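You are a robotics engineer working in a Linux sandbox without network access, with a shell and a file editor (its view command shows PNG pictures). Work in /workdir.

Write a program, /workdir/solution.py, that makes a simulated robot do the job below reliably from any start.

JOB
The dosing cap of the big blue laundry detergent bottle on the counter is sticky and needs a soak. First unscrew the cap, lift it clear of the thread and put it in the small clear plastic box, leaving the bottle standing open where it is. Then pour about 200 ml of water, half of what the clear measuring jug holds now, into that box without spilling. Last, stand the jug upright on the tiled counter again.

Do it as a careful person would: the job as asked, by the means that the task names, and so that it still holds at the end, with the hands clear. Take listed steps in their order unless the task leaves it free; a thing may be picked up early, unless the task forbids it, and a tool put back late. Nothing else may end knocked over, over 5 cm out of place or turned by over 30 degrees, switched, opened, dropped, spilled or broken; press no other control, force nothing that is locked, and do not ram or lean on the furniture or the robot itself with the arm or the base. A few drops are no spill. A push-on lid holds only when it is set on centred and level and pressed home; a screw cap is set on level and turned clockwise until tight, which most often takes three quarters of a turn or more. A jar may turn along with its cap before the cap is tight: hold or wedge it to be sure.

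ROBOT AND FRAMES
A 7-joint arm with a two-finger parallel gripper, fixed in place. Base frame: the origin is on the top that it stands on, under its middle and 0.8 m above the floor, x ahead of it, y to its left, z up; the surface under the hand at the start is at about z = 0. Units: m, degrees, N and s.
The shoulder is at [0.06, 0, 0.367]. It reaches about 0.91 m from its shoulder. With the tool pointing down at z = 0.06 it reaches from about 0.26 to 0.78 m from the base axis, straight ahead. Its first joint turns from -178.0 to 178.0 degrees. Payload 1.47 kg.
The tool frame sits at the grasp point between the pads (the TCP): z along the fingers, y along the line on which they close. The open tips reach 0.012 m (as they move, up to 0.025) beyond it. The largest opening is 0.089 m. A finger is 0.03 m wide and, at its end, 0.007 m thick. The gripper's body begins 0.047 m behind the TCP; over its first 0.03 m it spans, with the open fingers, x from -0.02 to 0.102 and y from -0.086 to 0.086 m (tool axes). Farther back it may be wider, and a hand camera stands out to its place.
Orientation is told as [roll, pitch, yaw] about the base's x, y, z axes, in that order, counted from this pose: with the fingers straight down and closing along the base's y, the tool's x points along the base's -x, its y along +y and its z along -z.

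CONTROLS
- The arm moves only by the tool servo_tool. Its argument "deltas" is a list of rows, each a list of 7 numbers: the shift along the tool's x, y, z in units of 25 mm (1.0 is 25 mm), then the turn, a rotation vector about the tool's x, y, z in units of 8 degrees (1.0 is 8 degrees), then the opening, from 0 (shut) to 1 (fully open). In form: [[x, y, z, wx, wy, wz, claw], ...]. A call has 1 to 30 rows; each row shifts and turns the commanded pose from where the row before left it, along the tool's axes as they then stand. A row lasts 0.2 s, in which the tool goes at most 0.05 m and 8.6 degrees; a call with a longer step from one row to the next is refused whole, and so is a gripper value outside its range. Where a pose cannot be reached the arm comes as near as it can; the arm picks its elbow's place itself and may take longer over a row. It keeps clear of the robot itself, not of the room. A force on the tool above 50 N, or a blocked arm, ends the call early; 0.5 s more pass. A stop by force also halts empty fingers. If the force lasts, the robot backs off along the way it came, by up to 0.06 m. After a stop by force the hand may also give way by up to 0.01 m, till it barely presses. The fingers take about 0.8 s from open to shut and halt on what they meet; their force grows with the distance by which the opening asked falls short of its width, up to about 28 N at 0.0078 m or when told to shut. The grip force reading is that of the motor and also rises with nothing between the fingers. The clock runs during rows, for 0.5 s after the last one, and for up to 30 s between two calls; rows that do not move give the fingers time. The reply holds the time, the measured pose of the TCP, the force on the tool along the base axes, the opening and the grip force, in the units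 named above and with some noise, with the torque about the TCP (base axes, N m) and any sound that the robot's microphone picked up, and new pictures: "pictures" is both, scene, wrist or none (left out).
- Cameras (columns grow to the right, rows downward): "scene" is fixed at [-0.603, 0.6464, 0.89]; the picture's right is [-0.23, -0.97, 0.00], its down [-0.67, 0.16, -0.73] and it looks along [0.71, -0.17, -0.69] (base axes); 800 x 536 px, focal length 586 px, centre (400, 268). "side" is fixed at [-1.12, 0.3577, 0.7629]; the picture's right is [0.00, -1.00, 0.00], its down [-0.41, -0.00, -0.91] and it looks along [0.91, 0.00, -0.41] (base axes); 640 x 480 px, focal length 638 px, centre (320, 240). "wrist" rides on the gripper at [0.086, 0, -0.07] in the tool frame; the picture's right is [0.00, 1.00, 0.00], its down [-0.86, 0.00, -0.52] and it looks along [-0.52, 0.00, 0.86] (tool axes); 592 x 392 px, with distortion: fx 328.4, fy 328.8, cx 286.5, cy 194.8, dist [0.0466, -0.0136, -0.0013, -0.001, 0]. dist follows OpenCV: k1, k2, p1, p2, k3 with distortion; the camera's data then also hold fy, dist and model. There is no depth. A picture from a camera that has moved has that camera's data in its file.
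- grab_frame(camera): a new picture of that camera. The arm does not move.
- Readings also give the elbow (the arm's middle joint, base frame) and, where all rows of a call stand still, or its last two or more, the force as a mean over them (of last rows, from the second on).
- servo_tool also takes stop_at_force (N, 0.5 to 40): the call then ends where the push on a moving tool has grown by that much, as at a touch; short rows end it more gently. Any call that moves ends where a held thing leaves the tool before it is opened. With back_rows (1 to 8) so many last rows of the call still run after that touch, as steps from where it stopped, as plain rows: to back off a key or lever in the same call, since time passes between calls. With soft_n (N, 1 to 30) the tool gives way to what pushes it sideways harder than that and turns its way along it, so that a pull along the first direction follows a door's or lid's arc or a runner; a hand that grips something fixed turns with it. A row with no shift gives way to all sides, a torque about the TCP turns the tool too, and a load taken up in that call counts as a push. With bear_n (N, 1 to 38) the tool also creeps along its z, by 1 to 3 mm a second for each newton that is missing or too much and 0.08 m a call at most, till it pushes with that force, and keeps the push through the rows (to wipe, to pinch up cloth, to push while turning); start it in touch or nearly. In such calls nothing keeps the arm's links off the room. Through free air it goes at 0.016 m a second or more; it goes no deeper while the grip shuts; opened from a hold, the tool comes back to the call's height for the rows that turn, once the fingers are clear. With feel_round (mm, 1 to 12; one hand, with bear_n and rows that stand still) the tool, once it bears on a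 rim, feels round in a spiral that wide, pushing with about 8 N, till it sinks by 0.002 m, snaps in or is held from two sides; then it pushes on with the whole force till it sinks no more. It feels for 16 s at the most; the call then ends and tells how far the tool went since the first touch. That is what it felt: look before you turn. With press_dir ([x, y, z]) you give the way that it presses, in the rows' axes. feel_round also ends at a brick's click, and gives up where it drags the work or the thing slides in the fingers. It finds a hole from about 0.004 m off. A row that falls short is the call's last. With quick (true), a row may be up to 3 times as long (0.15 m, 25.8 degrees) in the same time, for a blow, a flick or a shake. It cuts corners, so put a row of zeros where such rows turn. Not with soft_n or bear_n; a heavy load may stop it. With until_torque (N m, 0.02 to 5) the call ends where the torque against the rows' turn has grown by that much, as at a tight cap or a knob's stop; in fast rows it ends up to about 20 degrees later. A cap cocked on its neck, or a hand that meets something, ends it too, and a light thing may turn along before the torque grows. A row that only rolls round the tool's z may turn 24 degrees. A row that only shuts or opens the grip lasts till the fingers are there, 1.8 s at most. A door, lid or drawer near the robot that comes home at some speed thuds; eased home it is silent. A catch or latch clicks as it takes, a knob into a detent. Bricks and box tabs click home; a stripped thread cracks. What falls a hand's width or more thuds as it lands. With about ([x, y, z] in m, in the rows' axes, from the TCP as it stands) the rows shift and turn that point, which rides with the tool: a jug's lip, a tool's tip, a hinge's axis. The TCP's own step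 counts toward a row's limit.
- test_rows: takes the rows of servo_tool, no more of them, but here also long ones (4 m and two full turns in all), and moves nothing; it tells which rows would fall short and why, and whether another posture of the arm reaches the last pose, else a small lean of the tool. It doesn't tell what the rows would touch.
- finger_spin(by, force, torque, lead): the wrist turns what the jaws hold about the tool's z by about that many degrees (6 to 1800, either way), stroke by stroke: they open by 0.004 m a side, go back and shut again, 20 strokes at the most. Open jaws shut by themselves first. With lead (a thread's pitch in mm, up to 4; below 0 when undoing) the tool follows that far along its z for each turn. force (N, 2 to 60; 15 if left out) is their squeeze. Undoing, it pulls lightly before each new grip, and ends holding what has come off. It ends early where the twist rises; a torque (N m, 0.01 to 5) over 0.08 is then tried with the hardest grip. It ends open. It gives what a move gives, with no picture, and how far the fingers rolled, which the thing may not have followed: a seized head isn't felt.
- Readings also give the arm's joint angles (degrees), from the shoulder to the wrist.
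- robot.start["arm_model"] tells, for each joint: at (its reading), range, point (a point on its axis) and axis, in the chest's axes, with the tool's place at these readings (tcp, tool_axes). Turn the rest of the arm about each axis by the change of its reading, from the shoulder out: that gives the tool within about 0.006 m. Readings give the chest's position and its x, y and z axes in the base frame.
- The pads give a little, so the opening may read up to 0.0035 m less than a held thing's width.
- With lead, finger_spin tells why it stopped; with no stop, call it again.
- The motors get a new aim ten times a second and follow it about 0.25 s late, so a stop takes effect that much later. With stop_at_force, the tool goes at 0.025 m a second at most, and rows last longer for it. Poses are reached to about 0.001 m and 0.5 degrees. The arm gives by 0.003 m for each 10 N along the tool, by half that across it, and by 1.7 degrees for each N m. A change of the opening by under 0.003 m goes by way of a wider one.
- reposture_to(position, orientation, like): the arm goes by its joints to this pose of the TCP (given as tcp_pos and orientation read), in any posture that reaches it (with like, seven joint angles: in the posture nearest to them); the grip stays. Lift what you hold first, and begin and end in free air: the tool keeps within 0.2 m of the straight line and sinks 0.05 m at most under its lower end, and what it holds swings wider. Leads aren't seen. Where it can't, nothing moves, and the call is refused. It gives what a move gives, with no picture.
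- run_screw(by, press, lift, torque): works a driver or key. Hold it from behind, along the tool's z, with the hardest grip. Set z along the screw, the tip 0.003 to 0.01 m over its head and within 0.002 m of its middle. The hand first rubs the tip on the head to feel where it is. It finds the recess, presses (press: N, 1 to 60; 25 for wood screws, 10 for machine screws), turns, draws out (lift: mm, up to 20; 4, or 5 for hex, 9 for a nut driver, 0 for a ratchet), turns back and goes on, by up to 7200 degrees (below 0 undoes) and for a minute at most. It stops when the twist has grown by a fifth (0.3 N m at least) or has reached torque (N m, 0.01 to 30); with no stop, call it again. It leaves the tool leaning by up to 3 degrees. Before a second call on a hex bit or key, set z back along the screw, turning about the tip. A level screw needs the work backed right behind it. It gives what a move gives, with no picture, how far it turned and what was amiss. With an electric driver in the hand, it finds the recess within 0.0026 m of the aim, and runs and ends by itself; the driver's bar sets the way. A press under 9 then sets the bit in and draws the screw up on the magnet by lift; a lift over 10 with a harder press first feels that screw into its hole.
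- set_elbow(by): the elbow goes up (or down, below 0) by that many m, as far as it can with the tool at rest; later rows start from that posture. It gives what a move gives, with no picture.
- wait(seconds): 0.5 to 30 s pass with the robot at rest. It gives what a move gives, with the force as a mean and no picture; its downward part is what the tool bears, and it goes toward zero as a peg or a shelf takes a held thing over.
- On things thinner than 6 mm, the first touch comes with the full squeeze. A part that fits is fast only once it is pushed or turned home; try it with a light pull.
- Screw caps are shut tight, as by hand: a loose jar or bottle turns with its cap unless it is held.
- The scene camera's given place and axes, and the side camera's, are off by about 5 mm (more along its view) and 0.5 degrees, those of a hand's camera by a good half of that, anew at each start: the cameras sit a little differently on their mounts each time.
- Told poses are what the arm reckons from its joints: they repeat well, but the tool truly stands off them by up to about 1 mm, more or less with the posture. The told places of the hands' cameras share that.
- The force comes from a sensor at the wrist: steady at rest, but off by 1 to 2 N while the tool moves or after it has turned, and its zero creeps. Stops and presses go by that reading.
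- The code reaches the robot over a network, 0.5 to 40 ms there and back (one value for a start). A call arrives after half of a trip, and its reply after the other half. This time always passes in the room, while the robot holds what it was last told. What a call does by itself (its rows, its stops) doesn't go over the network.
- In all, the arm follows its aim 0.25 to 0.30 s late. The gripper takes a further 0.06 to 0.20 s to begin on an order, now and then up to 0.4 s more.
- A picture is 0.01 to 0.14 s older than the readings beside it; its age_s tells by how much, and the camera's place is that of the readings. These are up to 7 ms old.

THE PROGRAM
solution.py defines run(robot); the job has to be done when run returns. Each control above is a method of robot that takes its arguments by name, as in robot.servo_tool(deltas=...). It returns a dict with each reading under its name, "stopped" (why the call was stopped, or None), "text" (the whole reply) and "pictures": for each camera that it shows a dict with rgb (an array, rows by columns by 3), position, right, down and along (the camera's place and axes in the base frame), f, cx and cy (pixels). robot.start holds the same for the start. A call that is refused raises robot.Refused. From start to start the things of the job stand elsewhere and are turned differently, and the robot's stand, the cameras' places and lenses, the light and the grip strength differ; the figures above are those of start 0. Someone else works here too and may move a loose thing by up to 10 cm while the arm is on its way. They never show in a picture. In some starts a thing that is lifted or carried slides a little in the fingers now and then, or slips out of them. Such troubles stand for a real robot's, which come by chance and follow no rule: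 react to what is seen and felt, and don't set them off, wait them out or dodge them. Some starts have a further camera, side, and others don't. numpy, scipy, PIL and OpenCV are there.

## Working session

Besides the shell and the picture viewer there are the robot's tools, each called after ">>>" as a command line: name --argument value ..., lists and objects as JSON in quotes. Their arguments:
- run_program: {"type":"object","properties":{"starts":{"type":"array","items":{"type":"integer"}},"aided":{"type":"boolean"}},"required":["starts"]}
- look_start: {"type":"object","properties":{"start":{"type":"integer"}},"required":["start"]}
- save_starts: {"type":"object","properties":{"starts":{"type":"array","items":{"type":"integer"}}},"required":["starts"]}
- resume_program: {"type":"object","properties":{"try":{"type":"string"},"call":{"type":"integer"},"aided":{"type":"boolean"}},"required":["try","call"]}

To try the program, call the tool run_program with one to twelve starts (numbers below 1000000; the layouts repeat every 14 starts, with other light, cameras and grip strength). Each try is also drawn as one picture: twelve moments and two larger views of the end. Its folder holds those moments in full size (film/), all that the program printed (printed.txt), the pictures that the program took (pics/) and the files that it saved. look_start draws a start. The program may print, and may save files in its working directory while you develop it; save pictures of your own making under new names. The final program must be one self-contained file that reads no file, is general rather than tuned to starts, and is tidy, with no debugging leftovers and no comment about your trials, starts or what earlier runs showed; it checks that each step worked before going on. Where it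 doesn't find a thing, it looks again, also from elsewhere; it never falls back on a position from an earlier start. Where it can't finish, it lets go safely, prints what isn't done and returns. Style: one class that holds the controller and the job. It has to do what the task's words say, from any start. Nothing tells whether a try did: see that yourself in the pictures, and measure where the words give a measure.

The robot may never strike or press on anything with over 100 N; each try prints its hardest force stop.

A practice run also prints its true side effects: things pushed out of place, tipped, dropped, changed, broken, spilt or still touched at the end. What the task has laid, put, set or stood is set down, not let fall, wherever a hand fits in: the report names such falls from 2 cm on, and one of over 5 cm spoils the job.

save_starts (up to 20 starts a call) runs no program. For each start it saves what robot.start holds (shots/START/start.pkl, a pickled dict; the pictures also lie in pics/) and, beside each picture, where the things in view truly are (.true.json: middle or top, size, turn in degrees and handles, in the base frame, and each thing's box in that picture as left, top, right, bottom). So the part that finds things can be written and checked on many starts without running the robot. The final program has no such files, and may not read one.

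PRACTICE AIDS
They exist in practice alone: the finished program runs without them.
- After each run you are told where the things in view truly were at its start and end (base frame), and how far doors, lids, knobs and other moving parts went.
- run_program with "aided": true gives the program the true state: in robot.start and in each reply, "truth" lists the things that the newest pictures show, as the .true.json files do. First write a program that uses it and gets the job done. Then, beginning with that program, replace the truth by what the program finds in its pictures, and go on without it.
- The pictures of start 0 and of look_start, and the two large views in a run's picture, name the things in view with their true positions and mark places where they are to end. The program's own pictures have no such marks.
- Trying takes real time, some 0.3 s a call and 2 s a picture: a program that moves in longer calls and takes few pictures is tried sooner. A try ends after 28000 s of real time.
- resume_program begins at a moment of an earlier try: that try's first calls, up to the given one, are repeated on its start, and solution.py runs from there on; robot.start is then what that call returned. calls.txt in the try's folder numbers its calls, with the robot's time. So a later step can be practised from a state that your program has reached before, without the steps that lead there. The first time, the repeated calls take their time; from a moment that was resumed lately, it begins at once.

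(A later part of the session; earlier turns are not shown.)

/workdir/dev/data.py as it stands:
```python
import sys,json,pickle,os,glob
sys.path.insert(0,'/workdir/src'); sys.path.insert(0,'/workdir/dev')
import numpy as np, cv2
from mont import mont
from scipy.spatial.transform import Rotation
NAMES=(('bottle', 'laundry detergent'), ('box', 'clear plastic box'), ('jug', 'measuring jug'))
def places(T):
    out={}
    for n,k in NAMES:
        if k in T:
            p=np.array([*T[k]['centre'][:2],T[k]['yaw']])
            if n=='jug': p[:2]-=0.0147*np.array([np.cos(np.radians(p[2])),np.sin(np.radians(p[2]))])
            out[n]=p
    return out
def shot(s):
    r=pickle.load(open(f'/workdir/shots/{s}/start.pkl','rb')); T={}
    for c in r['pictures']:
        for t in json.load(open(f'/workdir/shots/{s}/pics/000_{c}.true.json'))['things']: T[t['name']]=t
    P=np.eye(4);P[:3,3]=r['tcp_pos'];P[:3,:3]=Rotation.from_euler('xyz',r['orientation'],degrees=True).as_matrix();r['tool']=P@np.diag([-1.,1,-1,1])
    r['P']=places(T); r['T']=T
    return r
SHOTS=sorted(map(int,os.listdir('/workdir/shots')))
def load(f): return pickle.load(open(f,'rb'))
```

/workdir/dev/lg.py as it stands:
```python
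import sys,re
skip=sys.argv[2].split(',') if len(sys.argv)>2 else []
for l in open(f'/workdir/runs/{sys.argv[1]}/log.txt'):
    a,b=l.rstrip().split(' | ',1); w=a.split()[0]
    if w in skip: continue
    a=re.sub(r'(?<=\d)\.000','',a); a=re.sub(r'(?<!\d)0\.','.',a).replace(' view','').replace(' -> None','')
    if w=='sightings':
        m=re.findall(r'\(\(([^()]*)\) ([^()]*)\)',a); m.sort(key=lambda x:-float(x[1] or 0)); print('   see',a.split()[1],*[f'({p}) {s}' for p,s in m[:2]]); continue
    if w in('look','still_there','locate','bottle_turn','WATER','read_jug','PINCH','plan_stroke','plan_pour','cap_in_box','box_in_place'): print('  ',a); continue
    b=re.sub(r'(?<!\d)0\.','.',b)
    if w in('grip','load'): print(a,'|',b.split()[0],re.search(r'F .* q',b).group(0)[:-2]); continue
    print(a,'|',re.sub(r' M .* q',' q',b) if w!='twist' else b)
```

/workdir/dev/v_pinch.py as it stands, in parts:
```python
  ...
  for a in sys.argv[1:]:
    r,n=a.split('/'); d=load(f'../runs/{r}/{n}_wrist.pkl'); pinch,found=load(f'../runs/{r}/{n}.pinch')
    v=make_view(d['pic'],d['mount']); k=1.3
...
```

>>> run_program --starts '[210,211,212,213,214,215,216,217,220,221,222,223]'

```text
start 210: the program ran to its end; ended at 209 s after 111 calls; force stops 0; side effects: none; picture: runs/022_start210/film.png
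truly, at the start (base frame, m): laundry detergent middle [0.08, 0.755, 0.142], turned 124.0 degrees; lid middle [0.08, 0.755, 0.267], turned 124.0 degrees; clear plastic box middle [0.297, 0.586, 0.03], turned -78.0 degrees; measuring jug middle [0.169, 0.389, 0.073], turned -78.0 degrees; tiled counter top [0.24, 0.25, 0.0], turned -90.0 degrees
truly, at the end (base frame, m): laundry detergent middle [0.079, 0.755, 0.142], turned 127.0 degrees; lid middle [0.317, 0.586, 0.028], turned 102.0 degrees; clear plastic box middle [0.298, 0.587, 0.03], turned -78.0 degrees; measuring jug middle [0.17, 0.388, 0.073], turned -76.0 degrees; tiled counter top [0.24, 0.25, 0.0], turned -90.0 degrees; bottle cap middle [0.504, 0.376, 0.229], turned -140.0 degrees; bottle cap middle [0.592, 0.417, 0.319], turned -125.0 degrees; right insole heel middle [0.131, 0.181, 0.003], turned to 0.0 degrees (shut -75.0, open 75.0)
truly, parts that move: spray switch turns from 0 (shut) to 22 (open) degrees: -0 at the start, -0 to -0 on the way, -0 at the end; spray head turns from -25 (shut) to 30 (open) degrees: 0 at the start, 0 to 0 on the way, 0 at the end; tap gooseneck turns from -20 (shut) to 15 (open) degrees: 0 at the start, 0 to 0 on the way, 0 at the end; right insole toe turns from -75 (shut) to 75 (open) degrees: -0 at the start, -0 to -0 on the way, -0 at the end; right insole heel turns from -75 (shut) to 75 (open) degrees: 0 at the start, 0 to 0 on the way, 0 at the end
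Done: the cap soaks in about 211 ml and the jug stands again.

start 211: the program ran to its end; ended at 211 s after 104 calls; force stops 0; side effects: none; picture: runs/022_start211/film.png
truly, at the start (base frame, m): laundry detergent middle [0.669, 0.053, 0.142], turned 139.0 degrees; lid middle [0.669, 0.053, 0.267], turned 139.0 degrees; clear plastic box middle [0.436, -0.297, 0.03], turned -168.0 degrees; measuring jug middle [0.209, -0.229, 0.073], turned 30.0 degrees; tiled counter top [0.1, -0.24, 0.0], turned 180.0 degrees; bottle cap middle [0.226, -0.504, 0.229], turned 130.0 degrees; bottle cap middle [0.267, -0.592, 0.319], turned 145.0 degrees; shoe soap bottle middle [0.226, -0.504, 0.117], turned 130.0 degrees; big water bottle middle [0.267, -0.592, 0.162], turned 145.0 degrees; soft white brush middle [0.172, -0.432, 0.018], turned 148.0 degrees; horsehair brush middle [0.323, -0.514, 0.019], turned 133.0 degrees; clear lid middle [0.441, -0.296, 0.003], turned -168.0 degrees
truly, at the end (base frame, m): laundry detergent middle [0.672, 0.053, 0.142], turned 146.0 degrees; lid middle [0.442, -0.317, 0.028], turned 125.0 degrees; clear plastic box middle [0.437, -0.297, 0.03], turned -168.0 degrees; measuring jug middle [0.209, -0.23, 0.073], turned 26.0 degrees; tiled counter top [0.1, -0.24, 0.0], turned 180.0 degrees; bottle cap middle [0.226, -0.504, 0.229], turned 130.0 degrees; bottle cap middle [0.267, -0.592, 0.319], turned 145.0 degrees; shoe soap bottle middle [0.226, -0.504, 0.117], turned 130.0 degrees
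truly, parts that move: spray head turns from -25 (shut) to 30 (open) degrees: 0 at the start, 0 to 0 on the way, 0 at the end; tap gooseneck turns from -20 (shut) to 15 (open) degrees: 0 at the start, 0 to 0 on the way, 0 at the end; tap spout turns from -70 (shut) to 70 (open) degrees: 0 at the start, 0 to 0 on the way, 0 at the end; tap lever turns from 0 (shut) to 90 (open) degrees: 0 at the start, 0 to 0 on the way, 0 at the end; right insole toe turns from -75 (shut) to 75 (open) degrees: -0 at the start, -0 to -0 on the way, -0 at the end; right insole heel turns from -75 (shut) to 75 (open) degrees: 0 at the start, 0 to 0 on the way, 0 at the end
Done: the cap soaks in about 203 ml and the jug stands again.

start 212: the program ran to its end; ended at 249 s after 126 calls; force stops 0; side effects: none; picture: runs/022_start212/film.png
truly, at the start (base frame, m): laundry detergent middle [0.008, 0.861, 0.142], turned 26.0 degrees; lid middle [0.008, 0.861, 0.267], turned 26.0 degrees; clear plastic box middle [0.347, 0.586, 0.03], turned -78.0 degrees; measuring jug middle [0.121, 0.406, 0.073], turned -1.0 degrees; tiled counter top [0.29, 0.25, 0.0], turned -90.0 degrees
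truly, at the end (base frame, m): laundry detergent middle [0.008, 0.863, 0.142], turned 30.0 degrees; lid middle [0.368, 0.58, 0.028], turned 1.0 degrees; clear plastic box middle [0.348, 0.588, 0.03], turned -78.0 degrees; measuring jug middle [0.12, 0.403, 0.073], turned -3.0 degrees; tiled counter top [0.29, 0.25, 0.0], turned -90.0 degrees
truly, parts that move: spray head turns from -25 (shut) to 30 (open) degrees: 0 at the start, 0 to 0 on the way, 0 at the end; tap gooseneck turns from -20 (shut) to 15 (open) degrees: 0 at the start, 0 to 0 on the way, 0 at the end; left insole heel turns from -75 (shut) to 75 (open) degrees: -2.6 at the start, -2.6 to -2.6 on the way, -2.6 at the end; right insole toe turns from -75 (shut) to 75 (open) degrees: -0 at the start, -0 to -0 on the way, -0 at the end; tap lever turns from 0 (shut) to 90 (open) degrees: 0 at the start, 0 to 0 on the way, 0 at the end; right insole heel turns from -75 (shut) to 75 (open) degrees: 0 at the start, 0 to 0 on the way, 0 at the end
Done: the cap soaks in about 207 ml and the jug stands again.

start 213: the program ran to its end; ended at 327 s after 156 calls; force stops 0; side effects: none; picture: runs/022_start213/film.png
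truly, at the start (base frame, m): laundry detergent middle [0.259, 0.137, 0.142], turned 141.0 degrees; lid middle [0.259, 0.137, 0.267], turned 141.0 degrees; clear plastic box middle [0.313, 0.347, 0.03], turned 12.0 degrees; measuring jug middle [0.628, 0.082, 0.073], turned -87.0 degrees; tiled counter top [0.65, 0.29, 0.0], turned 0.0 degrees; spray head middle [0.017, 0.469, 0.305], turned to 0.0 degrees (shut -25.0, open 30.0); bottle cap middle [0.524, 0.554, 0.229], turned -50.0 degrees; bottle cap middle [0.483, 0.642, 0.319], turned -35.0 degrees; tap gooseneck middle [0.006, 0.566, 0.404], turned to 0.0 degrees (shut -20.0, open 15.0)
truly, at the end (base frame, m): laundry detergent middle [0.259, 0.137, 0.142], turned 146.0 degrees; lid middle [0.307, 0.364, 0.028], turned 115.0 degrees; clear plastic box middle [0.314, 0.347, 0.03], turned 12.0 degrees; measuring jug middle [0.626, 0.108, 0.073], turned -107.0 degrees; tiled counter top [0.65, 0.29, 0.0], turned 0.0 degrees; right insole heel middle [0.719, 0.181, 0.003], turned to 0.0 degrees (shut -75.0, open 75.0)
truly, parts that move: spray head turns from -25 (shut) to 30 (open) degrees: 0 at the start, 0 to 0 on the way, 0 at the end; tap gooseneck turns from -20 (shut) to 15 (open) degrees: 0 at the start, 0 to 0 on the way, 0 at the end; tap spout turns from -70 (shut) to 70 (open) degrees: 0 at the start, 0 to 0 on the way, 0 at the end; tap lever turns from 0 (shut) to 90 (open) degrees: 0 at the start, 0 to 0 on the way, 0 at the end; right insole toe turns from -75 (shut) to 75 (open) degrees: -0 at the start, -0 to -0 on the way, -0 at the end; right insole heel turns from -75 (shut) to 75 (open) degrees: 0 at the start, 0 to 0 on the way, 0 at the end; dial turns from 0 (shut) to 355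 (open) degrees: 0 at the start, 0 to 0 on the way, 0 at the end
Done: the cap soaks in about 197 ml and the jug stands again.

start 214: the program ran to its end; ended at 206 s after 102 calls; force stops 0; side effects: none; picture: runs/022_start214/film.png
truly, at the start (base frame, m): laundry detergent middle [0.363, 0.414, 0.142], turned -22.0 degrees; lid middle [0.363, 0.414, 0.267], turned -22.0 degrees; clear plastic box middle [0.66, 0.169, 0.03], turned -123.0 degrees; measuring jug middle [0.24, 0.227, 0.073], turned -117.0 degrees; tiled counter top [0.382, -0.028, 0.0], turned -135.0 degrees; bottle cap middle [0.658, -0.126, 0.229], turned 175.0 degrees; tile cleaner bottle trigger middle [0.313, -0.391, 0.225], turned to -0.0 degrees (shut 0.0, open 20.0); bottle cap middle [0.749, -0.159, 0.319], turned -170.0 degrees; shoe soap bottle middle [0.658, -0.126, 0.117], turned 175.0 degrees; right insole toe middle [0.408, -0.135, 0.002], turned to -0.0 degrees (shut -75.0, open 75.0); right insole middle [0.334, -0.071, 0.005], turned -43.0 degrees
truly, at the end (base frame, m): laundry detergent middle [0.366, 0.416, 0.142], turned -14.0 degrees; lid middle [0.68, 0.162, 0.028], turned -45.0 degrees; clear plastic box middle [0.662, 0.17, 0.03], turned -123.0 degrees; measuring jug middle [0.241, 0.229, 0.073], turned -116.0 degrees; tiled counter top [0.382, -0.028, 0.0], turned -135.0 degrees
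truly, parts that move: tile cleaner bottle trigger turns from 0 (shut) to 20 (open) degrees: -0 at the start, -0 to -0 on the way, -0 at the end; right insole toe turns from -75 (shut) to 75 (open) degrees: -0 at the start, -0 to -0 on the way, -0 at the end; spray head turns from -25 (shut) to 30 (open) degrees: 0 at the start, 0 to 0 on the way, 0 at the end; tap lever turns from 0 (shut) to 90 (open) degrees: 0 at the start, 0 to 0 on the way, 0 at the end; right insole heel turns from -75 (shut) to 75 (open) degrees: 0 at the start, 0 to 0 on the way, 0 at the end
Done: the cap soaks in about 192 ml and the jug stands again.

start 215: the program ran to its end; ended at 251 s after 119 calls; force stops 0; side effects: none; picture: runs/022_start215/film.png
truly, at the start (base frame, m): laundry detergent middle [0.133, 0.345, 0.142], turned 59.0 degrees; lid middle [0.133, 0.345, 0.267], turned 59.0 degrees; clear plastic box middle [0.347, 0.186, 0.03], turned -78.0 degrees; measuring jug middle [0.089, -0.228, 0.073], turned 108.0 degrees; tiled counter top [0.29, -0.15, 0.0], turned -90.0 degrees; spray switch middle [0.449, 0.487, 0.325], turned to -0.0 degrees (shut 0.0, open 22.0); spray head middle [0.469, 0.483, 0.305], turned to 0.0 degrees (shut -25.0, open 30.0)
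truly, at the end (base frame, m): laundry detergent middle [0.133, 0.345, 0.142], turned 60.0 degrees; lid middle [0.368, 0.194, 0.028], turned -124.0 degrees; clear plastic box middle [0.348, 0.187, 0.03], turned -78.0 degrees; measuring jug middle [0.091, -0.225, 0.073], turned 110.0 degrees; tiled counter top [0.29, -0.15, 0.0], turned -90.0 degrees; right insole heel middle [0.181, -0.219, 0.003], turned to 0.0 degrees (shut -75.0, open 75.0); shoelace middle [0.233, -0.341, 0.002]
truly, parts that move: spray switch turns from 0 (shut) to 22 (open) degrees: -0 at the start, -0 to -0 on the way, -0 at the end; spray head turns from -25 (shut) to 30 (open) degrees: 0 at the start, 0 to 0 on the way, 0 at the end; tap gooseneck turns from -20 (shut) to 15 (open) degrees: 0 at the start, 0 to 0 on the way, 0 at the end; tap spout turns from -70 (shut) to 70 (open) degrees: 0 at the start, 0 to 0 on the way, 0 at the end; tile cleaner bottle trigger turns from 0 (shut) to 20 (open) degrees: -0 at the start, -0 to -0 on the way, -0 at the end; right insole toe turns from -75 (shut) to 75 (open) degrees: -0 at the start, -0 to -0 on the way, -0 at the end; tap lever turns from 0 (shut) to 90 (open) degrees: 0 at the start, 0 to 0 on the way, 0 at the end; right insole heel turns from -75 (shut) to 75 (open) degrees: 0 at the start, 0 to 0 on the way, 0 at the end
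Done: the cap soaks in about 205 ml and the jug stands again.

start 216: the program ran to its end; ended at 223 s after 112 calls; force stops 0; side effects: none; picture: runs/022_start216/film.png
truly, at the start (base frame, m): laundry detergent middle [0.012, -0.219, 0.142], turned 144.0 degrees; lid middle [0.012, -0.219, 0.267], turned 144.0 degrees; clear plastic box middle [0.347, -0.314, 0.03], turned -78.0 degrees; measuring jug middle [0.036, -0.62, 0.073], turned 32.0 degrees; tiled counter top [0.29, -0.65, 0.0], turned -90.0 degrees
truly, at the end (base frame, m): laundry detergent middle [0.011, -0.217, 0.142], turned 151.0 degrees; lid middle [0.366, -0.31, 0.028], turned 148.0 degrees; clear plastic box middle [0.347, -0.314, 0.03], turned -78.0 degrees; measuring jug middle [0.035, -0.623, 0.073], turned 32.0 degrees; tiled counter top [0.29, -0.65, 0.0], turned -90.0 degrees; right insole heel middle [0.181, -0.719, 0.003], turned to 0.0 degrees (shut -75.0, open 75.0)
truly, parts that move: spray head turns from -25 (shut) to 30 (open) degrees: 0 at the start, 0 to 0 on the way, 0 at the end; tap gooseneck turns from -20 (shut) to 15 (open) degrees: 0 at the start, 0 to 0 on the way, 0 at the end; tap spout turns from -70 (shut) to 70 (open) degrees: 0 at the start, 0 to 0 on the way, 0 at the end; tap lever turns from 0 (shut) to 90 (open) degrees: 0 at the start, 0 to 0 on the way, 0 at the end; right insole toe turns from -75 (shut) to 75 (open) degrees: -0 at the start, -0 to -0 on the way, -0 at the end; right insole heel turns from -75 (shut) to 75 (open) degrees: 0 at the start, 0 to 0 on the way, 0 at the end
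Done: the cap soaks in about 198 ml and the jug stands again.

start 217: the program ran to its end; ended at 229 s after 109 calls; force stops 0; side effects: none; picture: runs/022_start217/film.png
truly, at the start (base frame, m): laundry detergent middle [-0.002, 0.526, 0.142], turned 64.0 degrees; lid middle [-0.002, 0.526, 0.267], turned 64.0 degrees; clear plastic box middle [0.347, 0.287, 0.03], turned -78.0 degrees; measuring jug middle [0.269, 0.113, 0.073], turned -11.0 degrees; tiled counter top [0.29, -0.05, 0.0], turned -90.0 degrees; spray switch middle [0.449, 0.587, 0.325], turned to -0.0 degrees (shut 0.0, open 22.0); spray head middle [0.469, 0.583, 0.305], turned to 0.0 degrees (shut -25.0, open 30.0); tap gooseneck middle [0.566, 0.594, 0.404], turned to 0.0 degrees (shut -20.0, open 15.0)
truly, at the end (base frame, m): laundry detergent middle [-0.004, 0.526, 0.142], turned 66.0 degrees; lid middle [0.364, 0.294, 0.028], turned 49.0 degrees; clear plastic box middle [0.348, 0.287, 0.03], turned -78.0 degrees; measuring jug middle [0.267, 0.114, 0.073], turned -9.0 degrees; tiled counter top [0.29, -0.05, 0.0], turned -90.0 degrees; bottle cap middle [0.554, 0.076, 0.229], turned -140.0 degrees; bottle cap middle [0.642, 0.117, 0.319], turned -125.0 degrees; clear lid middle [0.346, 0.291, 0.002], turned -78.0 degrees; shoe soap bottle middle [0.554, 0.076, 0.117], turned -140.0 degrees
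truly, parts that move: spray switch turns from 0 (shut) to 22 (open) degrees: -0 at the start, -0 to -0 on the way, -0 at the end; spray head turns from -25 (shut) to 30 (open) degrees: 0 at the start, 0 to 0 on the way, 0 at the end; tap gooseneck turns from -20 (shut) to 15 (open) degrees: 0 at the start, 0 to 0 on the way, 0 at the end; tap spout turns from -70 (shut) to 70 (open) degrees: 0 at the start, 0 to 0 on the way, 0 at the end; tap lever turns from 0 (shut) to 90 (open) degrees: 0 at the start, 0 to 0 on the way, 0 at the end; right insole toe turns from -75 (shut) to 75 (open) degrees: -0 at the start, -0 to -0 on the way, -0 at the end; right insole heel turns from -75 (shut) to 75 (open) degrees: 0 at the start, 0 to 0 on the way, 0 at the end
Done: the cap soaks in about 198 ml and the jug stands again.

start 220: the program ran to its end; ended at 281 s after 129 calls; force stops 0; side effects: none; picture: runs/022_start220/film.png
truly, at the start (base frame, m): laundry detergent middle [0.581, 0.513, 0.142], turned 39.0 degrees; lid middle [0.581, 0.513, 0.267], turned 39.0 degrees; clear plastic box middle [0.66, 0.169, 0.03], turned -123.0 degrees; measuring jug middle [0.217, 0.141, 0.073], turned 6.0 degrees; tiled counter top [0.382, -0.028, 0.0], turned -135.0 degrees; right insole heel middle [0.256, 0.0, 0.003], turned to 0.0 degrees (shut -75.0, open 75.0); shoelace middle [0.207, -0.123, 0.002]; right insole middle [0.334, -0.072, 0.005], turned -43.0 degrees; shoelace middle [0.104, -0.224, 0.002]; right insole toe middle [0.408, -0.135, 0.002], turned to -0.0 degrees (shut -75.0, open 75.0); sponge middle [0.272, -0.293, 0.016]; dial middle [0.191, -0.332, 0.048], turned to 0.0 degrees (shut 0.0, open 355.0); kitchen timer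 middle [0.191, -0.332, 0.017], turned -145.0 degrees; yellow-green cloth middle [0.444, -0.243, 0.007], its own corners [[0.466, -0.126, 0.001], [0.324, -0.253, 0.001], [0.424, -0.358, 0.001], [0.563, -0.225, 0.005]], 70% lying open; tile cleaner bottle trigger middle [0.312, -0.391, 0.225], turned to -0.0 degrees (shut 0.0, open 20.0)
truly, at the end (base frame, m): laundry detergent middle [0.58, 0.514, 0.142], turned 41.0 degrees; lid middle [0.679, 0.159, 0.028], turned -1.0 degrees; clear plastic box middle [0.661, 0.169, 0.03], turned -123.0 degrees; measuring jug middle [0.217, 0.142, 0.073], turned 7.0 degrees; tiled counter top [0.382, -0.028, 0.0], turned -135.0 degrees; right insole heel middle [0.256, 0.0, 0.003], turned to 0.0 degrees (shut -75.0, open 75.0); right insole middle [0.334, -0.072, 0.005], turned -43.0 degrees
truly, parts that move: right insole heel turns from -75 (shut) to 75 (open) degrees: 0 at the start, 0 to 0 on the way, 0 at the end; right insole toe turns from -75 (shut) to 75 (open) degrees: -0 at the start, -0 to -0 on the way, -0 at the end; dial turns from 0 (shut) to 355 (open) degrees: 0 at the start, 0 to 0 on the way, 0 at the end; tile cleaner bottle trigger turns from 0 (shut) to 20 (open) degrees: -0 at the start, -0 to -0 on the way, -0 at the end; spray head turns from -25 (shut) to 30 (open) degrees: 0 at the start, 0 to 0 on the way, 0 at the end; tap gooseneck turns from -20 (shut) to 15 (open) degrees: 0 at the start, 0 to 0 on the way, 0 at the end; tap lever turns from 0 (shut) to 90 (open) degrees: 0 at the start, 0 to 0 on the way, 0 at the end
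Done: the cap soaks in about 208 ml and the jug stands again.

start 221: the program ran to its end; ended at 229 s after 113 calls; force stops 0; side effects: none; picture: runs/022_start221/film.png
truly, at the start (base frame, m): laundry detergent middle [0.553, -0.039, 0.142], turned -96.0 degrees; lid middle [0.553, -0.039, 0.267], turned -96.0 degrees; clear plastic box middle [0.437, -0.297, 0.03], turned -168.0 degrees; measuring jug middle [0.205, -0.251, 0.073], turned 171.0 degrees; tiled counter top [0.1, -0.24, 0.0], turned -180.0 degrees; bottle cap middle [0.226, -0.504, 0.229], turned 130.0 degrees; bottle cap middle [0.267, -0.592, 0.319], turned 145.0 degrees; shoe soap bottle middle [0.226, -0.504, 0.117], turned 130.0 degrees; spray head middle [0.733, -0.419, 0.305], turned to 0.0 degrees (shut -25.0, open 30.0); big water bottle middle [0.267, -0.592, 0.162], turned 145.0 degrees
truly, at the end (base frame, m): laundry detergent middle [0.553, -0.039, 0.142], turned -95.0 degrees; lid middle [0.443, -0.315, 0.028], turned -101.0 degrees; clear plastic box middle [0.437, -0.297, 0.03], turned -168.0 degrees; measuring jug middle [0.205, -0.25, 0.073], turned 171.0 degrees; tiled counter top [0.1, -0.24, 0.0], turned -180.0 degrees; bottle cap middle [0.226, -0.504, 0.229], turned 130.0 degrees; bottle cap middle [0.267, -0.592, 0.319], turned 145.0 degrees; shoe soap bottle middle [0.226, -0.504, 0.117], turned 130.0 degrees; clear lid middle [0.441, -0.296, 0.002], turned -168.0 degrees
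truly, parts that move: spray head turns from -25 (shut) to 30 (open) degrees: 0 at the start, 0 to 0 on the way, 0 at the end; tap gooseneck turns from -20 (shut) to 15 (open) degrees: 0 at the start, 0 to 0 on the way, 0 at the end; tap spout turns from -70 (shut) to 70 (open) degrees: 0 at the start, 0 to 0 on the way, 0 at the end; tap lever turns from 0 (shut) to 90 (open) degrees: 0 at the start, 0 to 0 on the way, 0 at the end; right insole toe turns from -75 (shut) to 75 (open) degrees: -0 at the start, -0 to -0 on the way, -0 at the end; right insole heel turns from -75 (shut) to 75 (open) degrees: 0 at the start, 0 to 0 on the way, 0 at the end
Done: the cap soaks in about 194 ml and the jug stands again.

start 222: the program ran to its end; ended at 216 s after 105 calls; force stops 0; side effects: none; picture: runs/022_start222/film.png
truly, at the start (base frame, m): laundry detergent middle [0.497, 0.038, 0.142], turned -171.0 degrees; lid middle [0.497, 0.038, 0.267], turned -171.0 degrees; clear plastic box middle [0.313, 0.347, 0.03], turned 12.0 degrees; measuring jug middle [0.461, 0.173, 0.073], turned 1.0 degrees; tiled counter top [0.65, 0.29, 0.0], turned 0.0 degrees; bottle cap middle [0.524, 0.554, 0.229], turned -50.0 degrees; bottle cap middle [0.483, 0.642, 0.319], turned -35.0 degrees
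truly, at the end (base frame, m): laundry detergent middle [0.496, 0.042, 0.142], turned -174.0 degrees; lid middle [0.307, 0.365, 0.028], turned 173.0 degrees; clear plastic box middle [0.314, 0.348, 0.03], turned 12.0 degrees; measuring jug middle [0.462, 0.173, 0.073], turned 3.0 degrees; tiled counter top [0.65, 0.29, 0.0], turned 0.0 degrees; bottle cap middle [0.524, 0.554, 0.229], turned -50.0 degrees; clear lid middle [0.309, 0.346, 0.002], turned 12.0 degrees
truly, parts that move: spray switch turns from 0 (shut) to 22 (open) degrees: -0 at the start, -0 to -0 on the way, -0 at the end; spray head turns from -25 (shut) to 30 (open) degrees: 0 at the start, 0 to 0 on the way, 0 at the end; tap gooseneck turns from -20 (shut) to 15 (open) degrees: 0 at the start, 0 to 0 on the way, 0 at the end; right insole heel turns from -75 (shut) to 75 (open) degrees: 0 at the start, 0 to 0 on the way, 0 at the end; tap spout turns from -70 (shut) to 70 (open) degrees: 0 at the start, 0 to 0 on the way, 0 at the end; right insole toe turns from -75 (shut) to 75 (open) degrees: -0 at the start, -0 to -0 on the way, -0 at the end
Done: the cap soaks in about 199 ml and the jug stands again.

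start 223: the program ran to its end; ended at 214 s after 103 calls; force stops 0; side effects: none; picture: runs/022_start223/film.png
truly, at the start (base frame, m): laundry detergent middle [0.439, 0.032, 0.142], turned -21.0 degrees; lid middle [0.439, 0.032, 0.267], turned -21.0 degrees; clear plastic box middle [0.313, 0.347, 0.03], turned 12.0 degrees; measuring jug middle [0.723, 0.04, 0.073], turned -21.0 degrees; tiled counter top [0.65, 0.29, 0.0], turned 0.0 degrees
truly, at the end (base frame, m): laundry detergent middle [0.44, 0.031, 0.142], turned -19.0 degrees; lid middle [0.312, 0.364, 0.028], turned -36.0 degrees; clear plastic box middle [0.314, 0.348, 0.03], turned 12.0 degrees; measuring jug middle [0.725, 0.041, 0.073], turned -20.0 degrees; tiled counter top [0.65, 0.29, 0.0], turned 0.0 degrees; right insole heel middle [0.719, 0.181, 0.003], turned to 0.0 degrees (shut -75.0, open 75.0)
truly, parts that move: spray head turns from -25 (shut) to 30 (open) degrees: 0 at the start, 0 to 0 on the way, 0 at the end; tap gooseneck turns from -20 (shut) to 15 (open) degrees: 0 at the start, 0 to 0 on the way, 0 at the end; right insole heel turns from -75 (shut) to 75 (open) degrees: 0 at the start, 0 to 0 on the way, 0 at the end; tap spout turns from -70 (shut) to 70 (open) degrees: 0 at the start, 0 to 0 on the way, 0 at the end; tap lever turns from 0 (shut) to 90 (open) degrees: 0 at the start, 0 to 0 on the way, 0 at the end; right insole toe turns from -75 (shut) to 75 (open) degrees: -0 at the start, -0 to -0 on the way, -0 at the end
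Done: the cap soaks in about 192 ml and the jug stands again.
```

```bash
cd /workdir && python dev/lg.py 022_start213 look,sightings | awk '/WATER/{f=1} f' | cut -c1-200
```

```text
   WATER (397.679 .059)
   read_jug -> 397.679
   plan_pour (view) -> ((92 .113 25 0 0 -90) (T(.380 .253 .110)) 315)
grip .034 -> .034 | 131.7 F .7 .1 .2 M .0 .12 -.01 op .0336 .1
follow (T(.690 .062 .194)) .040 8 -> True | 134.9 .6902 .0621 .1954 o -3.9 24.9 -87.9 F -.1 .5 -1.0 q -14 46 18 76 13 66 -100
   still_there jug -> True
follow (T(.689 .070 .181)) .015 8 -> True | 137.8 .6885 .0708 .1811 o -4.0 24.8 -85.1 F -.3 .2 -1.0 q -14 48 18 75 12 66 -102
follow (T(.681 .097 .122)) (stop_at_force 4) -> True | 140.9 .6817 .0978 .1222 o -4.1 24.8 -85.1 F .1 .1 .1 q -11 52 18 79 12 58 -102
load -> -.010 | 142.0 F -.1 -.1 -.1 M .01 -.02 -.01 op .0336 .0
grip 0 -> .007 | 143.4 F -.9 .1 .0 M .07 -.15 .02 op .0072 28.4
follow (T(.681 .097 .147)) .005 8 -> True | 145.6 .6818 .0977 .1472 o -4.2 25.0 -85.2 F .0 -.1 -5.5 q -12 49 18 79 12 60 -101
load -> 5.460 | 146.7 F -.1 .0 -5.5 M .02 -.33 -.01 op .0072 28.0
follow (T(.681 .097 .232)) .006 8 -> True | 150.6 .6817 .0979 .2322 o -4.2 25.0 -85.2 F -.3 .0 -5.6 q -12 43 19 76 13 69 -98
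follow (T(.421 .291 .232)) .020 5 -> True | 155.0 .4198 .2912 .2312 o -4.0 24.9 -44.4 F -.6 .8 -6.3 q -5 16 36 118 15 60 -114
   PINCH .495 (92.086 115.737 22.804 1.383 -.242 -91.465) tilt 2.242
   still_there box -> True
   box_in_place -> True
follow (T(.416 .295 .179)) .010 3 -> True | 160.6 .4163 .296 .1779 o -3.5 -19.2 -45.7 F -.5 1.8 -5.4 q 19 17 29 124 -36 52 -61
   PINCH .252 (94.201 115.537 14.067 .521 .166 -91.761) tilt 33.112
follow (T(.413 .299 .169)) .010 1.500 -> True | 164.2 .412 .2994 .169 o -3.1 -27.7 -45.9 F -.4 1.8 -5.2 q 25 20 27 123 -45 57 -51
load -> 5.150 | 165.3 F -.4 2.0 -5.1 M .17 -.07 -.05 op .006 27.9
follow (T(.405 .307 .162)) .010 .400 -> True | 172.8 .4052 .3071 .1604 o -2.7 -39.3 -46.4 F -.4 2.2 -5.0 q 34 26 25 119 -53 67 -39
load 3 -> 5.080 | 176.4 F -.3 2.2 -5.2 M .22 -.02 -.1 op .006 28.1
   PINCH .241 (91.830 116.081 18.508 1.841 .028 -91.092) tilt 57.703
follow (T(.403 .309 .164)) .010 .400 -> True | 180.4 .4032 .3097 .1629 o -2.4 -42.1 -46.5 F -.1 2.3 -5.3 q 36 27 25 118 -55 70 -37
load 5 -> 5.150 | 185.9 F -.1 2.4 -5.2 M .21 .0 -.14 op .006 27.7
   PINCH .248 (92.427 119.153 16.562 1.929 -.034 -90.785) tilt 58.590
follow (T(.415 .297 .174)) .010 3 -> True | 189.7 .4144 .2976 .173 o -3.0 -22.6 -45.9 F -.5 2.0 -5.6 q 22 18 28 124 -40 53 -56
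   PINCH .255 (95.434 118.693 13.815 1.794 -.307 -91.993) tilt 36.267
follow (T(.421 .291 .235)) .010 3 -> True | 195.6 .4207 .292 .2349 o -3.9 22.4 -46.0 F -1.2 1.1 -6.5 q -4 15 36 119 14 59 -112
follow (T(.683 .097 .235)) .020 5 -> True | 200.1 .6828 .0973 .2346 o -3.6 22.6 -86.4 F -.6 .4 -5.5 q -12 41 19 77 11 67 -96
follow (T(.683 .097 .160)) .010 8 -> True | 202.6 .6829 .0984 .1605 o -3.6 22.6 -86.4 F -.6 .4 -5.3 q -12 47 19 80 10 59 -98
   PINCH .249 (92.517 116.121 21.634 1.497 .539 -91.984) tilt 1.643
follow (T(.683 .097 .140)) .005 2 -> True | 206.5 .6845 .0982 .1444 o -3.8 22.6 -86.5 F 1.0 1.3 2.1 q -11 49 19 80 10 58 -98
follow (T(.683 .097 .105)) .003 (stop_at_force 4) -> False | 207.6 .6839 .098 .1436 o -4.3 22.3 -86.7 F .2 .1 -3.2 q -11 49 18 79 10 58 -98 stopped in row 3: the force on the tool changed by as much a
grip .034 -> .034 | 208.8 F .1 .0 .0 M .01 .01 .0 op .034 .1
follow (T(.690 .068 .217)) .020 8 -> True | 211.3 .6903 .0679 .217 o -3.6 22.6 -85.9 F .1 .1 -.1 q -14 44 19 75 10 68 -98
grip .089 -> .089 | 212.6 F .0 .1 .0 M -.01 .0 .0 op .0888 .0
follow (T(.584 .088 .280)) .040 8 -> True | 215.9 .5847 .0874 .2799 o .0 19.9 -170.3 F .8 -.5 1.1 q 2 3 7 128 0 28 0
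   locate jug .280 ->
follow (T(.590 .110 .240)) .040 8 -> True | 219.3 .5907 .1097 .2398 o -.1 19.9 -168.3 F 1.2 -.7 1.2 q 4 9 8 128 -3 22 2
   still_there jug -> True
   WATER (396.591 .059)
   read_jug -> 396.591
follow (T(.591 .110 .400)) .040 8 -> True | 223.1 .5906 .1096 .4012 o -.1 20.0 -168.3 F .9 -.3 1.3 q 4 -3 8 114 1 48 0
reposture (53.853 -9.142 0 107.822 -0 71.325 .007) | 225.9 .3389 .3827 .4601 o .0 10.0 -126.2 F .6 -.1 .8 q 51 -9 2 108 0 71 0
follow (T(.339 .382 .460)) .040 8 -> True | 227.0 .34 .3816 .4601 o .0 10.0 -126.2 F .5 -.3 .6 q 51 -9 2 108 0 71 0
   locate box ->
   plan_pour (view) -> ((92 .113 25 0 0 -90) (T(.379 .256 .110)) 315)
grip .034 -> .034 | 231.4 F .5 -.3 .7 M .04 .07 .01 op .0336 .1
reposture (-3.009 28.144 0 70.930 25.633 80.164 -81.163) | 234.6 .6821 .0665 .4003 o -4.1 25.0 -106.9 F .3 -.6 .4 q -4 28 1 71 25 80 -81
follow (T(.682 .067 .194)) .040 8 -> True | 236.8 .6816 .0677 .1937 o -4.6 24.9 -107.2 F .4 -.5 .7 q -4 37 4 90 29 54 -92
   still_there jug -> True
follow (T(.682 .073 .181)) .015 8 -> True | 239.8 .6811 .0741 .1804 o -4.6 24.8 -107.2 F .3 -.4 .4 q -4 38 4 91 29 52 -93
follow (T(.685 .101 .122)) (stop_at_force 4) -> True | 243.0 .6844 .1015 .1216 o -4.6 24.8 -107.2 F .0 .0 .2 q -2 45 6 90 30 46 -93
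load -> -0 | 244.1 F .1 .0 -.1 M .01 .01 .01 op .0336 .0
grip 0 -> .007 | 245.5 F .0 .1 .1 M -.12 -.19 .01 op .0068 28.0
follow (T(.685 .101 .147)) .005 8 -> True | 247.6 .6846 .1013 .1469 o -4.6 24.6 -107.2 F .1 .4 -5.5 q -1 42 4 90 30 48 -92
load -> 5.500 | 248.8 F .0 .2 -5.5 M -.11 -.29 -.01 op .0068 28.4
follow (T(.685 .101 .232)) .006 8 -> True | 252.7 .6845 .1018 .2315 o -4.7 24.9 -107.3 F .1 -.1 -5.7 q -1 35 3 88 28 57 -88
follow (T(.420 .293 .232)) .020 5 -> True | 257.1 .4194 .2951 .2325 o -4.7 25.2 -45.0 F -.7 1.3 -6.6 q 10 15 21 116 20 62 -117
   PINCH .452 (95.337 123.910 25.023 .756 -.937 -91.464) tilt 1.281
   still_there box -> True
   box_in_place -> True
follow (T(.411 .302 .183)) .010 3 -> True | 263.2 .4101 .3038 .1835 o -5.1 -16.8 -42.7 F -.7 2.1 -6.0 q 30 16 18 123 -28 51 -69
   PINCH .488 (93.429 129.203 25.371 2.388 -.370 -90.085) tilt 42.127
follow (T(.406 .310 .177)) .010 1.500 -> True | 267.4 .4055 .3118 .178 o -5.5 -24.5 -43.3 F -.5 2.7 -6.1 q 35 19 17 121 -36 56 -59
load -> 5.740 | 268.5 F -.3 2.3 -5.7 M .16 -.02 -.05 op .0068 27.8
follow (T(.397 .318 .167)) .010 .400 -> True | 276.0 .3962 .3203 .1691 o -6.1 -36.1 -43.1 F .0 2.5 -4.9 q 43 24 16 117 -45 65 -47
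load 3 -> 4.610 | 279.5 F -.3 2.5 -4.6 M .09 -.01 -.1 op .0068 27.8
   PINCH .437 (92.398 131.373 25.156 1.904 -.638 -89.807) tilt 61.266
follow (T(.394 .321 .171)) .010 .400 -> True | 284.2 .3928 .3231 .1727 o -5.3 -39.5 -43.6 F -.1 2.5 -4.2 q 45 24 16 116 -47 68 -44
load 5 -> 3.860 | 289.7 F -.2 2.5 -3.7 M .05 .01 -.12 op .0068 27.8
   PINCH .427 (91.981 131.704 24.848 1.986 -.869 -89.541) tilt 64.459
follow (T(.408 .307 .185)) .010 3 -> True | 293.9 .4072 .3086 .1872 o -4.4 -20.0 -44.1 F -.5 2.1 -3.9 q 32 16 18 123 -31 53 -64
   PINCH .475 (92.587 131.655 25.080 2.346 -.618 -89.920) tilt 45.045
follow (T(.421 .294 .251)) .010 3 -> True | 299.9 .4205 .2963 .2525 o -3.8 25.2 -44.1 F -1.0 1.7 -4.7 q 10 13 21 116 20 65 -117
follow (T(.689 .100 .251)) .020 5 -> True | 304.4 .6879 .1006 .2504 o -3.9 24.9 -106.3 F .2 .0 -3.6 q 0 34 2 87 28 59 -87
follow (T(.689 .100 .176)) .010 8 -> True | 306.9 .6871 .1013 .175 o -3.9 24.9 -106.3 F .0 .2 -3.5 q -1 40 4 90 29 51 -91
   PINCH .543 (93.008 132.010 21.299 .877 -.306 -90.950) tilt 3.707
follow (T(.688 .102 .156)) .005 2 -> True | 310.5 .6858 .1019 .1548 o -4.3 21.3 -106.8 F .2 .1 -3.6 q 1 42 2 89 27 50 -88
follow (T(.688 .102 .121)) .003 (stop_at_force 4) -> False | 312.4 .6861 .1022 .1432 o -4.2 21.4 -106.8 F .5 .3 -2.3 q 1 43 3 89 27 48 -89 stopped in row 7: the force on the tool changed by as much as
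grip .034 -> .034 | 313.5 F .2 .2 .0 M -.02 .02 .0 op .034 .0
follow (T(.683 .073 .217)) .020 8 -> True | 315.5 .6825 .0724 .2178 o -4.2 21.4 -106.8 F .2 .1 .0 q -1 35 2 88 25 57 -88
grip .089 -> .089 | 317.2 F .0 -.1 .0 M .0 .01 -.01 op .0888 .1
follow (T(.592 .110 .280)) .040 8 -> True | 319.9 .591 .111 .2801 o .4 19.7 -168.3 F .9 -.4 .9 q 23 5 -11 126 1 29 0
   locate jug .280 ->
follow (T(.588 .112 .240)) .040 8 -> True | 323.1 .5874 .1124 .2397 o .3 19.6 -168.3 F .7 -.3 .8 q 23 9 -10 129 3 23 -1
   still_there jug -> True
   WATER (201.053 .054)
   read_jug -> 201.053
follow (T(.587 .112 .400)) .040 8 -> True | 327.1 .5872 .1132 .4006 o .4 19.7 -168.2 F .8 -.3 .8 q 23 -3 -10 115 -2 48 2
```

View /workdir/runs/022_start213/film.png

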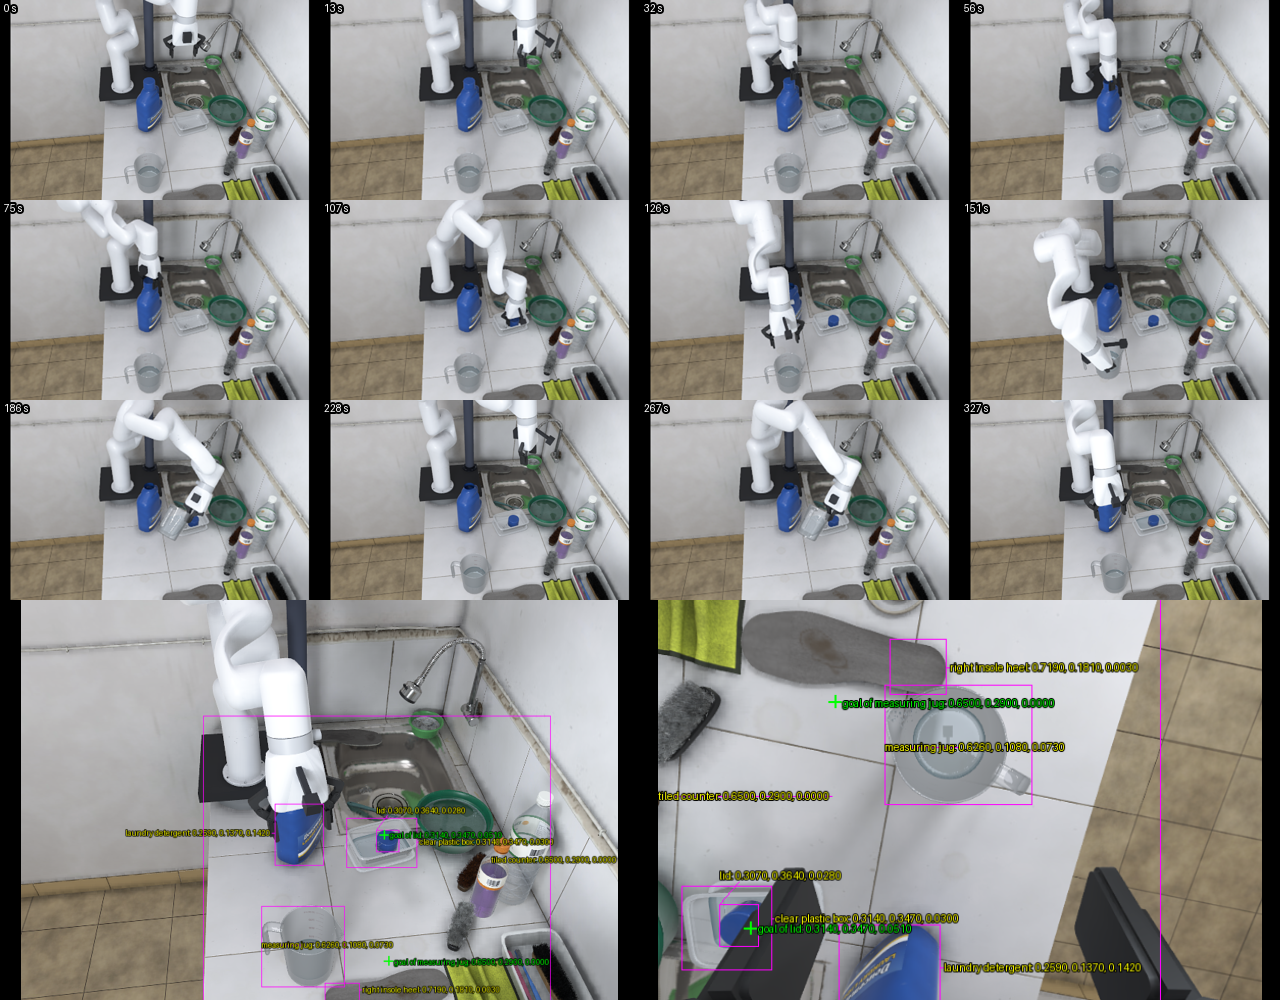

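```bash
cd /workdir && ls runs/022_start213/*.pinch; cat dev/v_pinch.py; cd dev; fs=$(ls ../runs/022_start213/*.pinch | head -6 | sed 's#../runs/##; s#.pinch##'); python v_pinch.py $fs; cd ..; for r in runs/021* runs/022*; do echo $r $(grep PINCH $r/log.txt | awk '{printf "%.2f(%.0f %.0f %.0f) ", $2, substr($3,2), $4, $5}'); done
```

```text
runs/022_start213/22.pinch
runs/022_start213/24.pinch
runs/022_start213/25.pinch
runs/022_start213/26.pinch
runs/022_start213/27.pinch
runs/022_start213/28.pinch
runs/022_start213/34.pinch
runs/022_start213/36.pinch
runs/022_start213/37.pinch
runs/022_start213/38.pinch
runs/022_start213/39.pinch
runs/022_start213/40.pinch
from data import *
sys.path.insert(0,'/workdir')
from solution import *
def draw(im,v,pose,col,k):
    out=np.vstack([jug_rim(),dashes(circle(JUG_FOOT_RADIUS,.002),spacing=.003),jug_handle()]+[dashes(s) for s in flanks(v,pose,(JUG_FOOT_RADIUS,0),(JUG_RIM_RADIUS,JUG_HEIGHT))])
    for u in project(v,transform(pose,out[::2,0])): cv2.circle(im,tuple(map(int,(u+.5)*k)),1,col,-1)
if __name__=='__main__':
  ims=[]
  for a in sys.argv[1:]:
    r,n=a.split('/'); d=load(f'../runs/{r}/{n}_wrist.pkl'); pinch,found=load(f'../runs/{r}/{n}.pinch')
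    v=make_view(d['pic'],d['mount']); k=1.3
    im=cv2.resize(d['pic']['rgb'][:,:,::-1].copy(),None,fx=k,fy=k,interpolation=cv2.INTER_CUBIC)
    draw(im,v,d['tool']@np.linalg.inv(pinch),(0,200,0),k); draw(im,v,d['tool']@np.linalg.inv(found),(0,0,255),k)
    cv2.putText(im,a,(5,20),0,.6,(0,255,255),2); ims.append(im); print(a,np.round(d['mount'],4))
  cv2.imwrite('../pics/p1.png',mont(ims,2))
022_start213/22 [-0.0009 -0.0028 -0.0008  0.      0.      0.125 ]
022_start213/24 [-0.0009 -0.0028 -0.0008  0.      0.      0.125 ]
022_start213/25 [-0.0009 -0.0028 -0.0008  0.      0.      0.125 ]
022_start213/26 [-0.0009 -0.0028 -0.0008  0.      0.      0.125 ]
022_start213/27 [-0.0009 -0.0028 -0.0008  0.      0.      0.125 ]
022_start213/28 [-0.0009 -0.0028 -0.0008  0.      0.      0.125 ]
runs/021_start12 0.44(52 112 1) 0.40(52 112 0) 0.42(51 112 0) 0.42(50 113 -0) 0.43(50 113 -0) 0.39(52 110 1)
runs/021_start13 0.46(-51 120 -0) 0.57(-51 120 1) 0.46(-50 120 3) 0.46(-50 120 3) 0.57(-50 120 3) 0.50(-51 119 3)
runs/021_start4 0.48(109 114 12) 0.50(108 114 11) 0.44(109 114 12) 0.45(108 114 11) 0.46(109 115 11) 0.47(109 115 11)
runs/021_start7 0.56(72 112 25) 0.58(75 114 25) 0.48(73 114 25) 0.50(74 114 25) 0.58(74 114 25) 0.63(73 114 23)
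runs/021_start8 0.50(72 115 25) 0.53(71 111 25) 0.45(72 112 24) 0.43(72 112 25) 0.52(72 112 25) 0.56(72 112 25)
runs/021_start9 0.53(92 112 25) 0.53(92 112 25) 0.51(92 114 25) 0.49(92 114 25) 0.52(93 114 25) 0.52(92 111 25)
runs/022_start210 0.52(91 113 24) 0.56(90 112 24) 0.47(91 111 24) 0.45(90 113 24) 0.53(92 112 24) 0.61(94 113 24)
runs/022_start211 0.46(-92 111 25) 0.45(-94 110 25) 0.41(-94 110 25) 0.41(-95 111 24) 0.46(-95 111 25) 0.49(-95 109 25)
runs/022_start212 0.47(92 114 24) 0.48(91 114 24) 0.43(91 113 24) 0.43(90 113 24) 0.51(90 113 24) 0.49(90 111 25)
runs/022_start213 0.49(92 116 23) 0.25(94 116 14) 0.24(92 116 19) 0.25(92 119 17) 0.26(95 119 14) 0.25(93 116 22) 0.45(95 124 25) 0.49(93 129 25) 0.44(92 131 25) 0.43(92 132 25) 0.47(93 132 25) 0.54(93 132 21)
runs/022_start214 0.51(94 113 12) 0.51(94 113 11) 0.46(94 112 12) 0.44(94 112 12) 0.49(94 113 11) 0.47(94 112 10)
runs/022_start215 0.47(89 117 -0) 0.41(87 117 -0) 0.36(88 118 -1) 0.31(88 117 -1) 0.38(88 118 -1) 0.49(86 121 -0)
runs/022_start216 0.52(93 111 25) 0.53(94 112 25) 0.47(94 114 25) 0.47(93 114 25) 0.53(95 115 25) 0.57(93 114 25)
runs/022_start217 0.59(75 115 25) 0.56(75 113 25) 0.52(76 112 25) 0.50(75 112 25) 0.57(75 113 26) 0.64(76 115 25)
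runs/022_start220 0.48(73 113 25) 0.49(76 114 25) 0.46(76 114 25) 0.45(76 113 24) 0.44(75 114 24) 0.49(76 114 25) 0.50(74 112 25)
runs/022_start221 0.58(107 113 25) 0.49(107 113 25) 0.38(108 111 25) 0.37(108 111 25) 0.48(108 111 25) 0.57(107 113 25)
runs/022_start222 0.42(52 112 1) 0.40(54 113 0) 0.41(56 113 -0) 0.40(55 113 0) 0.41(56 113 -0) 0.39(53 111 0)
runs/022_start223 0.48(-51 113 -0) 0.54(-51 113 0) 0.45(-53 113 1) 0.41(-52 114 1) 0.56(-49 113 1) 0.46(-51 113 1)
```

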